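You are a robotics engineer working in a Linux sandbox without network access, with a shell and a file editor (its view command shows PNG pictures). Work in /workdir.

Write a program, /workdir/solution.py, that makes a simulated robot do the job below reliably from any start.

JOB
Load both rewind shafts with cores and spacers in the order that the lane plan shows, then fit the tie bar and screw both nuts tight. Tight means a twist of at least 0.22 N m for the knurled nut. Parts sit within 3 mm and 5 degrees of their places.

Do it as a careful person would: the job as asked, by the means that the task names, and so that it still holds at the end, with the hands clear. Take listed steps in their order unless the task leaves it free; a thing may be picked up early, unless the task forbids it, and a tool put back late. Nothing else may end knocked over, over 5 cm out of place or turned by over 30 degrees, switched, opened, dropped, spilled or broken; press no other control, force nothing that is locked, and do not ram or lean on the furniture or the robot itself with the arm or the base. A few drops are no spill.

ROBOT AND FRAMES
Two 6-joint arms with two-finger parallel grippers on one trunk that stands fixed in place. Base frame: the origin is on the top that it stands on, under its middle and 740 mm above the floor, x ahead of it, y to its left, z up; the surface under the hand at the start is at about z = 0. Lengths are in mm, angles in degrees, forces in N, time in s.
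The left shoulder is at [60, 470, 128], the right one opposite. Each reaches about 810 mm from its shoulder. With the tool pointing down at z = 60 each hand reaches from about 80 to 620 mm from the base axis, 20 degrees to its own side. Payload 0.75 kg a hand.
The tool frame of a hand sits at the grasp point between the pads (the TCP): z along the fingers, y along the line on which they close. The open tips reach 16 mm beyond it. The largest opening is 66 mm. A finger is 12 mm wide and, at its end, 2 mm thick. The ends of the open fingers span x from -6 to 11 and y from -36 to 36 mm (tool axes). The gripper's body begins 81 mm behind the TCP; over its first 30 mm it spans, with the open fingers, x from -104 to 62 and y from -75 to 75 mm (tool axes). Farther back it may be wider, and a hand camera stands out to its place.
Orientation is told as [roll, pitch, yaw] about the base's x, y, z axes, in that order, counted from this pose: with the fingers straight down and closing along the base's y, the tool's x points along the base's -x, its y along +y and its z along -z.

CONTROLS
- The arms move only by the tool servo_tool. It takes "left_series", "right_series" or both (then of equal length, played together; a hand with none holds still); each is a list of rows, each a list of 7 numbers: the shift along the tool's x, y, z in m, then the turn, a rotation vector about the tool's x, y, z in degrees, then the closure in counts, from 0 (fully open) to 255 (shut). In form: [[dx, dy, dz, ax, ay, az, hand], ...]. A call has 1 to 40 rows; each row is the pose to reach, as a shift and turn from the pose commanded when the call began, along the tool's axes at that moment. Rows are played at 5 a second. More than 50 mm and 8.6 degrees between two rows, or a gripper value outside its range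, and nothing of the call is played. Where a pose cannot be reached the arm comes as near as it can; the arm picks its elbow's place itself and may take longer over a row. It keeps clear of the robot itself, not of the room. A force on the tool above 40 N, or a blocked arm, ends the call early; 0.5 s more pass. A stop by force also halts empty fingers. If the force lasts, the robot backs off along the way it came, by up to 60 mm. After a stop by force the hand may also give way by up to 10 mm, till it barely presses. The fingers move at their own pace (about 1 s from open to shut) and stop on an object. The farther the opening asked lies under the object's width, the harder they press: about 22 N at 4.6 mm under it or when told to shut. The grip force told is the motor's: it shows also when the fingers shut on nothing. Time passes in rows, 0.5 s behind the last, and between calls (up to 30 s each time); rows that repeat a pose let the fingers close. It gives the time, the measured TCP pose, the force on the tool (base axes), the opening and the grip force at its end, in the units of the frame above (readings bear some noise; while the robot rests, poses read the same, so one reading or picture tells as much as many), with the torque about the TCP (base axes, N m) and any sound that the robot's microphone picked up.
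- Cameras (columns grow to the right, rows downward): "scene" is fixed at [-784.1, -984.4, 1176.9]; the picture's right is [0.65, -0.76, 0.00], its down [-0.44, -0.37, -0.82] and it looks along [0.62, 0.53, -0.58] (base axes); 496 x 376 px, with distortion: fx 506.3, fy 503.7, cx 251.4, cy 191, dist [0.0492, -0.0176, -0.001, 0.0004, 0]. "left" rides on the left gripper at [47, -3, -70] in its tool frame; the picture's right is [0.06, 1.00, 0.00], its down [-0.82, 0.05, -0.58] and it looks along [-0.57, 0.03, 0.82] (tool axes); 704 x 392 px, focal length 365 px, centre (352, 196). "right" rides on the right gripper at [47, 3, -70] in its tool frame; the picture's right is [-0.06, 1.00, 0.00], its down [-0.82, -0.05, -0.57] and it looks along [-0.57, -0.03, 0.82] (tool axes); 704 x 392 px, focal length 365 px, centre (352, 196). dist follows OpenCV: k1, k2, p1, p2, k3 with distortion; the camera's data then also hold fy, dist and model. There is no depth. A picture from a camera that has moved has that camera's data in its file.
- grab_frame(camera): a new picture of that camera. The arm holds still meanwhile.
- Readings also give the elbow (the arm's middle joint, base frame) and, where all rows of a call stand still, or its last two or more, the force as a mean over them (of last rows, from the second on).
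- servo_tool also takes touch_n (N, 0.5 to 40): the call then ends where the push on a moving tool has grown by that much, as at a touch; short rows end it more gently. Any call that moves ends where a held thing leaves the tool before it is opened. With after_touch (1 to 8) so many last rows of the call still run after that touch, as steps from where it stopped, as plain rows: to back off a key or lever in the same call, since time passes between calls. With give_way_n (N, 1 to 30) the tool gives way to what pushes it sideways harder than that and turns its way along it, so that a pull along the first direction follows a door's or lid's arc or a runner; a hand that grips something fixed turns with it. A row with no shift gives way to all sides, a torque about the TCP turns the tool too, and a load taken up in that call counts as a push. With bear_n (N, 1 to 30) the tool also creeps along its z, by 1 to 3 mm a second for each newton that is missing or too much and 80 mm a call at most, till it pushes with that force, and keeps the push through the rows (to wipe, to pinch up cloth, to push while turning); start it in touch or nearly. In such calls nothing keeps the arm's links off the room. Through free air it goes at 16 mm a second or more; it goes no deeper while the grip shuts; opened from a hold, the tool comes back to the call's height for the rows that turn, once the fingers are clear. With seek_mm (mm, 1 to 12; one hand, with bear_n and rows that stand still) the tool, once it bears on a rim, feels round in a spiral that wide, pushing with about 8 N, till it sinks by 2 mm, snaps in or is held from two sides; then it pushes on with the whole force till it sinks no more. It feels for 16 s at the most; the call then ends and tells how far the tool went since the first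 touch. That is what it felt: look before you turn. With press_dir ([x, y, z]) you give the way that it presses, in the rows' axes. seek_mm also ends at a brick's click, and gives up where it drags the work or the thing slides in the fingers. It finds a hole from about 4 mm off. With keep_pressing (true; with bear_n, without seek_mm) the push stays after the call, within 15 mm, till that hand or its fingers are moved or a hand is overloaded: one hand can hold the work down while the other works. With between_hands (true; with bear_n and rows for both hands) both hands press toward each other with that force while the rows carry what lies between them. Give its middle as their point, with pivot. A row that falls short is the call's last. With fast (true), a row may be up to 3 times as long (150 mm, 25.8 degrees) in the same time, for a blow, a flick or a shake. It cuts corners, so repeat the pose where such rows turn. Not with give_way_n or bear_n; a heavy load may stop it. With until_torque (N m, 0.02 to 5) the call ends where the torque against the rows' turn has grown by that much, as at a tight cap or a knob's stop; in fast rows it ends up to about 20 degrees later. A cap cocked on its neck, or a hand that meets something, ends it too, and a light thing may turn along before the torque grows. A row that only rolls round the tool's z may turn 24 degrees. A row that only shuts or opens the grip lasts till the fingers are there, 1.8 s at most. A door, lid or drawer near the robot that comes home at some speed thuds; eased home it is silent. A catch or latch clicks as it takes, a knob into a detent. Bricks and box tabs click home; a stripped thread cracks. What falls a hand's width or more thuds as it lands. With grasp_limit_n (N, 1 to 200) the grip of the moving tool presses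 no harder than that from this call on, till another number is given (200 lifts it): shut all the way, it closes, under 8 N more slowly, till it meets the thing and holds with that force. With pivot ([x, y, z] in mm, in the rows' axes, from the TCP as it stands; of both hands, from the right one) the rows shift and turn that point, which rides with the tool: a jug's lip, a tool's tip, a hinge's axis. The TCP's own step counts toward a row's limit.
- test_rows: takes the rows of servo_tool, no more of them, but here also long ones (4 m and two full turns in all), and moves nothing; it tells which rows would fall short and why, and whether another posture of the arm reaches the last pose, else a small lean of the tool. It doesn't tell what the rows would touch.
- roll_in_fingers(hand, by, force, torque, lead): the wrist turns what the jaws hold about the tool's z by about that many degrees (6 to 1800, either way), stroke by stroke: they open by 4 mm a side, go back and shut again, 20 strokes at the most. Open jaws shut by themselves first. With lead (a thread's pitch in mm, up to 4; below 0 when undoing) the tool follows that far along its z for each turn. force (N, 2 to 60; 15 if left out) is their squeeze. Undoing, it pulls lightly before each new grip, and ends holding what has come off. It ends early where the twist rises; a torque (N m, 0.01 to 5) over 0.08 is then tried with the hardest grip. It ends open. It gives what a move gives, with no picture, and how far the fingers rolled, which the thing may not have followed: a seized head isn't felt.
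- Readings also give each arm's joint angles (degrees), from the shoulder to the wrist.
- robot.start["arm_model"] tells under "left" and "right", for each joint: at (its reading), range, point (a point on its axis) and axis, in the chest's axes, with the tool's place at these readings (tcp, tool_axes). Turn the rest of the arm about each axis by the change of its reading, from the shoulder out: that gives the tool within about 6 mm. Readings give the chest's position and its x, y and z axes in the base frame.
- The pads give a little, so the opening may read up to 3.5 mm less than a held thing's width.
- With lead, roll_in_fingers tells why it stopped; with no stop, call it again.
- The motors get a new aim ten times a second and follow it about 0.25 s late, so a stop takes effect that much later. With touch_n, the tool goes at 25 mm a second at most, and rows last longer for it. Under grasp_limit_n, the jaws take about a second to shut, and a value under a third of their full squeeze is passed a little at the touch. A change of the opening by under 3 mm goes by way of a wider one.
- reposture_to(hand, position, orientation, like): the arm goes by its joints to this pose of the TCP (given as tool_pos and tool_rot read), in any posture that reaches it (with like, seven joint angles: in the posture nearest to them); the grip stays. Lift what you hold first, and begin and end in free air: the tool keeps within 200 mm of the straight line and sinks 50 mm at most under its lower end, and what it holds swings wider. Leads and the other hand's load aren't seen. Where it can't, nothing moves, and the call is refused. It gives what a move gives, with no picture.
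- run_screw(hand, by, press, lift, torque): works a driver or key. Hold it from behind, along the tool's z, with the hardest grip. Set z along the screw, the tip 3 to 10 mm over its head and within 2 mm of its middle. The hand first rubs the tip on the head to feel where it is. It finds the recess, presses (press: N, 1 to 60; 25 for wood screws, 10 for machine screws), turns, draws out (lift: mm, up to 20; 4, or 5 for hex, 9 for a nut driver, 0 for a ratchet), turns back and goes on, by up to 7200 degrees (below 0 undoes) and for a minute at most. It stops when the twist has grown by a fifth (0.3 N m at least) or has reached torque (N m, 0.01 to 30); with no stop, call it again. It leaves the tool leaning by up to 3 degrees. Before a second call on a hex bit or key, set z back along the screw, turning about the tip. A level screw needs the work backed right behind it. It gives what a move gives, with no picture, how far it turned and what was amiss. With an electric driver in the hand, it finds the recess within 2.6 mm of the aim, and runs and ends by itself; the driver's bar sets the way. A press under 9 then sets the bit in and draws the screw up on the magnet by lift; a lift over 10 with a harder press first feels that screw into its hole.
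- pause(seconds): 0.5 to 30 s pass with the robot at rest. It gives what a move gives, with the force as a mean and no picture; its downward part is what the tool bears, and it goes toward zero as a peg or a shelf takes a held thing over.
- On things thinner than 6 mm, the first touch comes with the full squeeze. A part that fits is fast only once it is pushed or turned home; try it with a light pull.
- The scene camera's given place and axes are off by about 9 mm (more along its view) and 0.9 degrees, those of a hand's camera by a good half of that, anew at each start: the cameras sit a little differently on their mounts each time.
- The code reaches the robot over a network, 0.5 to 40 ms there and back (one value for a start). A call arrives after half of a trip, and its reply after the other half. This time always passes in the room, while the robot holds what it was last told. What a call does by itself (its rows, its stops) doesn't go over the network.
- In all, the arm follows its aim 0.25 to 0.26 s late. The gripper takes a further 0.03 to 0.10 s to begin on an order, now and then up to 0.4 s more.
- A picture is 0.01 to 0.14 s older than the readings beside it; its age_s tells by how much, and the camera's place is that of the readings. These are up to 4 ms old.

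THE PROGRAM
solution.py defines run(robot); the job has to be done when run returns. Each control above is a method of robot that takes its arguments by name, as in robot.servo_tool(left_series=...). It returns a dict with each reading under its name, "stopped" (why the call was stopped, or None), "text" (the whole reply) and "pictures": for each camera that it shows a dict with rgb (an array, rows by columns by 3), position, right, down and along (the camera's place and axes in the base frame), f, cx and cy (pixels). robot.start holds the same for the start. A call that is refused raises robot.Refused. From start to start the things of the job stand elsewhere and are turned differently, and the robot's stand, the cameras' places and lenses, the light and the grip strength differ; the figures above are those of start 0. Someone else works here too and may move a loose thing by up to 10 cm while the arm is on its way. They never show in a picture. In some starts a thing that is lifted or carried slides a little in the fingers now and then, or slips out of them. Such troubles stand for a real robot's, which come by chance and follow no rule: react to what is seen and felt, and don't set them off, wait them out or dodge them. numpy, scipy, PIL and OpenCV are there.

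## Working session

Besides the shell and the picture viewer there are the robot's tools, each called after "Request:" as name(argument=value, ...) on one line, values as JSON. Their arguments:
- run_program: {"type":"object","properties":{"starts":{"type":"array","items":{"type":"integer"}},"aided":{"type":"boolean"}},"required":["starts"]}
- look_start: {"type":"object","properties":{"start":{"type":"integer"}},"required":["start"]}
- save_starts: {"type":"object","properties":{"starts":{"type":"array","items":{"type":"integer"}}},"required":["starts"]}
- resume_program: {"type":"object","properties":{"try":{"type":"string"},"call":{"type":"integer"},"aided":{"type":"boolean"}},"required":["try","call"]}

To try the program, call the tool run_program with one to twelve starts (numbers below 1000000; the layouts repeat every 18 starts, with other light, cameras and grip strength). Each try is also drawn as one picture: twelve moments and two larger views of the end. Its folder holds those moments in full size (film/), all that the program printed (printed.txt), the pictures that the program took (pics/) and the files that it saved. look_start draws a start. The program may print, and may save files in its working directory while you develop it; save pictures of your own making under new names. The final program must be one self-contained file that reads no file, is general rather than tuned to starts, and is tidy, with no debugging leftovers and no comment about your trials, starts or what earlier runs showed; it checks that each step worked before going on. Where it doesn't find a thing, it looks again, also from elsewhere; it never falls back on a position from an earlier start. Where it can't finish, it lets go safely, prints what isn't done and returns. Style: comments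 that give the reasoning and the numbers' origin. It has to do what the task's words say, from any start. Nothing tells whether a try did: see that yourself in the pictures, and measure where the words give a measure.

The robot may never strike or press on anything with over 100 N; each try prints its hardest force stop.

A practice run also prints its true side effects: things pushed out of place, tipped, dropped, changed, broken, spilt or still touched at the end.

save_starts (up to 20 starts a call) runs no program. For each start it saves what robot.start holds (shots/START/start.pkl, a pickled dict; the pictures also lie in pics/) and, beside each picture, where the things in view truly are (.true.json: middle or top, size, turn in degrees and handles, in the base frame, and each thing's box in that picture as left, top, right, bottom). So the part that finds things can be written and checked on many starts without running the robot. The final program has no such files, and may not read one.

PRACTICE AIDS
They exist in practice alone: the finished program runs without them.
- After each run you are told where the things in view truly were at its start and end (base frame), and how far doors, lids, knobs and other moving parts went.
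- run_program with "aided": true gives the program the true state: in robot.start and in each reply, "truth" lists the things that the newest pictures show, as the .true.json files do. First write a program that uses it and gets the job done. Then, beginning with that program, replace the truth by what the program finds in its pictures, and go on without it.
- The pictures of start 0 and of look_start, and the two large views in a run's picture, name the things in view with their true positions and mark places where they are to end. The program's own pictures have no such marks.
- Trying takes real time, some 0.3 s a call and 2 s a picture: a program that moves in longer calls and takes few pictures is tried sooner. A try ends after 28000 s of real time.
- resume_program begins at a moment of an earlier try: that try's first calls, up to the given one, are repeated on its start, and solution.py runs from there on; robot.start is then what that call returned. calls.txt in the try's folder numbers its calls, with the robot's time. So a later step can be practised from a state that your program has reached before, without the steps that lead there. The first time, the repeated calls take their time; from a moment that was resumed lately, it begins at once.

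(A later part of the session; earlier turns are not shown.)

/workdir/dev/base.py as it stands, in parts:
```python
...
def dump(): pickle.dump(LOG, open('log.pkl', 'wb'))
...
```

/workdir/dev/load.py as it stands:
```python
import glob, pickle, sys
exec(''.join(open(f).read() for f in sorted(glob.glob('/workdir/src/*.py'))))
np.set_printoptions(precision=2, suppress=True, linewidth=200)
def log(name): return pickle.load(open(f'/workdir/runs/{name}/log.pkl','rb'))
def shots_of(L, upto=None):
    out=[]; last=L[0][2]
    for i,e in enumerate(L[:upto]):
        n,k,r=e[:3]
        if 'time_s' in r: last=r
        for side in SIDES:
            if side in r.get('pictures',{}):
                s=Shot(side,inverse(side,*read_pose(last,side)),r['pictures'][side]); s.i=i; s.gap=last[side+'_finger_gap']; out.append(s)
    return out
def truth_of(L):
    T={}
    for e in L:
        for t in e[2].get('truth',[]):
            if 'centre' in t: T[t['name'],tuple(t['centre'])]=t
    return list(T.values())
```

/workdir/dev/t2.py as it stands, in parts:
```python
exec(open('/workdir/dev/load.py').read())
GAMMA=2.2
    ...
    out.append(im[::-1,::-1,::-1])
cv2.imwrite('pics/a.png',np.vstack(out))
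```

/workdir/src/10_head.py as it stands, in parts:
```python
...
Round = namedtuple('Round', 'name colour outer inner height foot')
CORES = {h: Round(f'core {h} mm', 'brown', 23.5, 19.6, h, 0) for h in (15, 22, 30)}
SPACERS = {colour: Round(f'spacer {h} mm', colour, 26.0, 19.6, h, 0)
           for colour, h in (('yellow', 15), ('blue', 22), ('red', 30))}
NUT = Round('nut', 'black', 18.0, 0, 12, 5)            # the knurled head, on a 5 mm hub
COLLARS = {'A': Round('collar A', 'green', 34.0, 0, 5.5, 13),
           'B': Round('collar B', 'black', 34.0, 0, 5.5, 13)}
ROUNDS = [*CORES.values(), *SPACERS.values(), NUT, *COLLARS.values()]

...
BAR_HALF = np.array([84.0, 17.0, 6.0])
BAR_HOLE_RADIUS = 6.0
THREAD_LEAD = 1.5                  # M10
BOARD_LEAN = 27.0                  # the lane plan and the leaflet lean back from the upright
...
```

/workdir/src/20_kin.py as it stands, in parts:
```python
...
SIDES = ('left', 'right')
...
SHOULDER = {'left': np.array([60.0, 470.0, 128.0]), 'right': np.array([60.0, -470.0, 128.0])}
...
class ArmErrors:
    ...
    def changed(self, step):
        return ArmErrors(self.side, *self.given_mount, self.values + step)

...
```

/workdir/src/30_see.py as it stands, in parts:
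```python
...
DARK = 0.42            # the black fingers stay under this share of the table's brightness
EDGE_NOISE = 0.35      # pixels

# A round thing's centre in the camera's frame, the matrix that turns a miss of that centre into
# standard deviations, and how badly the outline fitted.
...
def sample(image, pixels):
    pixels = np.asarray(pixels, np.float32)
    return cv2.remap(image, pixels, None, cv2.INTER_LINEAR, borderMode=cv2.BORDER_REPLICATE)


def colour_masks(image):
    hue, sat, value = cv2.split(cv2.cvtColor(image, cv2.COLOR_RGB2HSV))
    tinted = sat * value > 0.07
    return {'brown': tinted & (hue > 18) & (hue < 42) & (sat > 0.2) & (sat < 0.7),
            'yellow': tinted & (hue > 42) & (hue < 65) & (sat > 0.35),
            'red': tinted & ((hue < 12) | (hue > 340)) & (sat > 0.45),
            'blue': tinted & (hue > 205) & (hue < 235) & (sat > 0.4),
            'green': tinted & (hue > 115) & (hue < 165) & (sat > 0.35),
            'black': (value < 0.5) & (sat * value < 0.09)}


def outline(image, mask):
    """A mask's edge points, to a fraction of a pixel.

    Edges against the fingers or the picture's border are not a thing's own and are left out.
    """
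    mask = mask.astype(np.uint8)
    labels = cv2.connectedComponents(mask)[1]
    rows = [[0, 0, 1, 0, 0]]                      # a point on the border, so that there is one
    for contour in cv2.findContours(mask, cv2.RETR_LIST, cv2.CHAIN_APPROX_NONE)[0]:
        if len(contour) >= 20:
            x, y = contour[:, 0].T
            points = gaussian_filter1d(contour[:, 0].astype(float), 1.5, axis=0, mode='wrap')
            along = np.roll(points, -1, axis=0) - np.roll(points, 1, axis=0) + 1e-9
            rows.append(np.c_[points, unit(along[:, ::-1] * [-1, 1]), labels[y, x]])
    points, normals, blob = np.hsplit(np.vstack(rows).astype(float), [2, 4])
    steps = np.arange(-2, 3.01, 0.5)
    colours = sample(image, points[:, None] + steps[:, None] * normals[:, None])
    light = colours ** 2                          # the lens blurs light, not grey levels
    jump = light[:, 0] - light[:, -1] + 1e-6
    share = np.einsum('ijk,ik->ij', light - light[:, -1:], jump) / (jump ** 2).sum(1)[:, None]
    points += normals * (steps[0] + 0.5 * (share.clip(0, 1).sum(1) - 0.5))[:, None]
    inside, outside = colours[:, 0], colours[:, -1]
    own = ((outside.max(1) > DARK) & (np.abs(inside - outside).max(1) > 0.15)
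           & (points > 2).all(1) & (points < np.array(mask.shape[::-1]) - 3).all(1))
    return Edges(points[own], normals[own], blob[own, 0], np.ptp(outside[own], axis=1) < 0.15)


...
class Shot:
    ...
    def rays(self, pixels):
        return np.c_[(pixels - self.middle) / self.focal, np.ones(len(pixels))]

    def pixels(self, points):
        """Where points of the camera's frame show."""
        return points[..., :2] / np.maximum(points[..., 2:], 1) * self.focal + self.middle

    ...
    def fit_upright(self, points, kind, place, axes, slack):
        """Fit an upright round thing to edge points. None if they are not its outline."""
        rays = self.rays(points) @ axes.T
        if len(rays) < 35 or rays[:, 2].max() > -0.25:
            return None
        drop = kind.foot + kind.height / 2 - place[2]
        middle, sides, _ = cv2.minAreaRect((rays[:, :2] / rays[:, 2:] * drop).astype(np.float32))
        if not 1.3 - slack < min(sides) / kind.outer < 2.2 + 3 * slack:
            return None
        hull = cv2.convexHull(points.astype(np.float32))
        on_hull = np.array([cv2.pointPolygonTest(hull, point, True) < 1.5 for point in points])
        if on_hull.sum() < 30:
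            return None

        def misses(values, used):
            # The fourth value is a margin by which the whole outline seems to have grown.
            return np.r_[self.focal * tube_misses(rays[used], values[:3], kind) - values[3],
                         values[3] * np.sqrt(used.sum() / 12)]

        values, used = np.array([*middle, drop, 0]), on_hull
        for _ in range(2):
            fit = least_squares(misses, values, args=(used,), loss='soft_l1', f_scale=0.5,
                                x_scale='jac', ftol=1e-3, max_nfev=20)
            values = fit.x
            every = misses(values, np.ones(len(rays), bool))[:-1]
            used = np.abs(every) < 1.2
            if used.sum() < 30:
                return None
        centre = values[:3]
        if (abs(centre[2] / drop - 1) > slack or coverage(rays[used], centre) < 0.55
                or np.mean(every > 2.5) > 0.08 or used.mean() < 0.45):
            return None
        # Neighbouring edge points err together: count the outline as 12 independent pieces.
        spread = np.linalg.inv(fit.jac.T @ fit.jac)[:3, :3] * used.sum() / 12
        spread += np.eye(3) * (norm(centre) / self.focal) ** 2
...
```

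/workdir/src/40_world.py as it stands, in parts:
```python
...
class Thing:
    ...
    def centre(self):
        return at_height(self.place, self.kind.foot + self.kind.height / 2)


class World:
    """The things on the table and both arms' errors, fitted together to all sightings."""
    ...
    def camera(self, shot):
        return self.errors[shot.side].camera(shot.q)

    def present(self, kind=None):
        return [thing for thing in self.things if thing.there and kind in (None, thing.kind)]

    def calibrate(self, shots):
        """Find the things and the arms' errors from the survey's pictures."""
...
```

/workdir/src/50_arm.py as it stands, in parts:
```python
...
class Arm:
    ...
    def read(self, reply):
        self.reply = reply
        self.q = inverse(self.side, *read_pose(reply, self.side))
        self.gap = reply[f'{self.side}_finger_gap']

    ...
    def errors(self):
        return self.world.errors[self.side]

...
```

```bash
cd /workdir && python3 - <<'E'
p='src/10_head.py'; s=open(p).read()
s=s.replace('''ROUNDS = [*CORES.values(), *SPACERS.values(), NUT, *COLLARS.values()]''','''HOLE = Round('tie bar', 'hole', 6.0, 0, 0, 12)         # the bar is found by its two holes
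ROUNDS = [*CORES.values(), *SPACERS.values(), NUT, HOLE, *COLLARS.values()]''').replace("BAR_HOLE_RADIUS = 6.0\n","")
open(p,'w').write(s)
p='src/30_see.py'; s=open(p).read()
s=s.replace("""(sat * value < 0.09)}""","""(sat * value < 0.09),
            'hole': (value < 0.38) & (sat * value < 0.09)}""")
s=s.replace("if len(contour) >= 20:","if len(contour) >= 16:").replace("len(rays) < 35","len(rays) < enough").replace("on_hull.sum() < 30","on_hull.sum() < enough").replace("used.sum() < 30","used.sum() < enough")
s=s.replace("""        rays = self.rays(points) @ axes.T
        if len""","""        rays = self.rays(points) @ axes.T
        enough = 16 if kind is HOLE else 32
        if len""")
s=s.replace("""        if not 1.3 - slack < min(sides) / kind.outer < 2.2 + 3 * slack:
""","""        if (not 1.3 - slack < min(sides) / kind.outer < 2.2 + 3 * slack or max(sides) > 3 * min(sides)
                or place[0] + middle[0] > FARTHEST_X):
""")
s=s.replace("EDGE_NOISE = 0.35      # pixels\n","EDGE_NOISE = 0.35      # pixels\nFARTHEST_X = 620.0     # beyond this, the table lies behind the boards\n")
open(p,'w').write(s)
E
cat > dev/t1.py <<'E'
import os; os.environ['OMP_NUM_THREADS']=os.environ['OPENBLAS_NUM_THREADS']='1'
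exec(open('/workdir/dev/load.py').read())
import time
cv2.setNumThreads(1)
for s in sys.argv[1:]:
    L=log(f'006_start{s}'); t0=time.time(); S=shots_of(L); w=World(L[0][2]); w.calibrate(S); T=truth_of(L)
    c=[max(w.present(k),key=lambda t:len(t.sightings)) for k in COLLARS.values()]
    print('start',s,'time',round(time.time()-t0,1),c[0].place,c[1].place,[[int(norm(x.place-SHOULDER[a][:2])) for a in SIDES] for x in c])
    H=sorted(w.present(HOLE),key=lambda t:-len(t.sightings))
    for th in H:
        k=HOLE; dz=[(lambda c:(c[1]@x.fits[k].centre)[2]/(th.centre[2]-c[0][2]))(w.camera(x)) for x in th.sightings]
        print('   hole',len(th.sightings),th.place,np.mean(dz).round(3),np.std(dz).round(3),np.mean([x.fits[k].cost for x in th.sightings]).round(2),end=';')
    print(norm(H[0].place-H[1].place) if len(H)>1 else '')
    pickle.dump({k:e.values for k,e in w.errors.items()},open(f'/tmp/err{s}.pkl','wb'))
E
python3 dev/t1.py 1 2 3 4 5 6 > /tmp/o1 & python3 dev/t1.py 8 9 10 11 12 13 > /tmp/o; wait; cat /tmp/o1 /tmp/o
cat > dev/ortho.py <<'E'
exec(open('/workdir/dev/load.py').read())
s=sys.argv[1]; L=log(f'006_start{s}'); S=shots_of(L); w=World(L[0][2])
for k,v in pickle.load(open(f'/tmp/err{s}.pkl','rb')).items(): w.errors[k]=w.errors[k].changed(v)
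xs,ys=np.meshgrid(np.arange(700,-100,-1.),np.arange(650,-650,-1.),indexing='ij'); P=np.dstack([xs,ys,0*xs])
F={a:cv2.dilate((np.percentile([x.image.mean(2) for x in S if x.side==a],85,axis=0)<.5).astype(np.uint8),np.ones((5,5))) for a in SIDES}
best=np.zeros(xs.shape); out=np.zeros((*xs.shape,3))
for x in S:
    c,R=w.camera(x); pc=(P-c)@R; uv=x.pixels(pc); ok=(uv>1).all(2)&(uv<[702,390]).all(2)&(pc[...,2]>10)&(sample(F[x.side].astype(np.float32),uv)==0)
    sc=ok*c[2]/norm(pc,axis=2); m=sc>best; out[m]=sample(x.image,uv)[m]; best[m]=sc[m]
o=(out*190).clip(0,255).astype(np.uint8)[...,::-1].copy(); o[::100]=(0,200,200); o[:,50::100]=(0,200,200)
cv2.imwrite('pics/a.png',o)
E
python3 dev/ortho.py 8
```

```text
start 1 time 15.7 [359.14  39.46] [359.13 -76.65] [[524, 590], [623, 494]]
   hole 15 [243.05 -33.3 ] 1.01 0.015 0.02;   hole 13 [235.29  82.56] 1.003 0.009 0.04;   hole 1 [600.57 148.  ] 0.928 0.0 0.09;116.11576226253199
start 2 time 15.9 [364.68  36.66] [364.27 -79.64] [[529, 591], [628, 494]]
   hole 15 [505.78  37.84] 1.033 0.019 0.07;   hole 9 [478.88 150.97] 1.04 0.016 0.05;   hole 1 [299.86 195.26] 1.078 0.0 0.01;116.27822020915703
start 3 time 16.9 [368.    38.38] [368.06 -78.02] [[530, 594], [628, 498]]
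   hole 9 [ 321.78 -268.72] 1.018 0.022 0.04;   hole 9 [ 212.16 -230.91] 1.015 0.025 0.05;115.95305073725787
start 4 time 15.2 [368.06  38.95] [368.28 -77.36] [[529, 594], [628, 499]]
   hole 10 [209.22 -25.77] 1.025 0.039 0.05;   hole 3 [ 96.76 -55.56] 1.032 0.032 0.06;116.3414236292431
start 5 time 13.7 [365.11 -59.58] [ 365.85 -175.6 ] [[611, 511], [714, 424]]
   hole 14 [494.35 -35.42] 1.013 0.017 0.05;   hole 12 [ 506.34 -150.98] 1.007 0.021 0.04;116.17837830138595
start 6 time 13.6 [365.95  89.16] [366.17 -27.09] [[488, 637], [583, 538]]
   hole 10 [167.28 -95.45] 1.027 0.027 0.04;   hole 9 [206.61  13.5 ] 1.015 0.024 0.03;115.82567796722134
start 8 time 14.2 [367.68 132.91] [366.8   16.77] [[456, 676], [547, 575]]
   hole 11 [221.12 -10.45] 1.009 0.02 0.14;   hole 10 [186.2  100.21] 0.999 0.015 0.05;116.04433097215104
start 9 time 17.1 [373.37  34.78] [372.29 -81.75] [[536, 594], [634, 498]]
   hole 8 [ 463.46 -119.4 ] 1.047 0.033 0.03;   hole 6 [ 467.63 -235.7 ] 1.062 0.036 0.1;116.37475601662246
start 10 time 18.1 [316.01  84.38] [314.82 -31.75] [[462, 610], [562, 506]]
   hole 5 [113.59 147.42] 1.016 0.026 0.05;   hole 3 [92.65 33.34] 1.0 0.009 0.02;   hole 1 [578.62   4.78] 1.001 0.0 0.36;   hole 1 [196.35  80.22] 1.083 0.0 0.01;   hole 1 [300.97  39.67] 1.003 0.0 0.53;115.98249472584045
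start 11 time 14.6 [364.95  35.81] [364.79 -80.7 ] [[530, 590], [629, 494]]
   hole 7 [213.93 -42.94] 1.019 0.022 0.05;   hole 7 [ 164.16 -147.85] 1.024 0.019 0.14;116.11630735731292
start 12 time 13.8 [365.   -60.46] [ 365.26 -176.55] [[611, 510], [714, 423]]
   hole 6 [ 160.65 -120.04] 1.013 0.015 0.03;   hole 6 [  98.72 -218.22] 1.015 0.015 0.12;116.07926306006071
start 13 time 12.9 [312.29  94.67] [313.7  -21.98] [[452, 618], [553, 514]]
   hole 7 [162.12 110.57] 1.036 0.03 0.06;   hole 3 [108.31   8.31] 1.018 0.01 0.03;   hole 1 [566.16  83.82] 0.949 0.0 0.06;115.55549742106287
```

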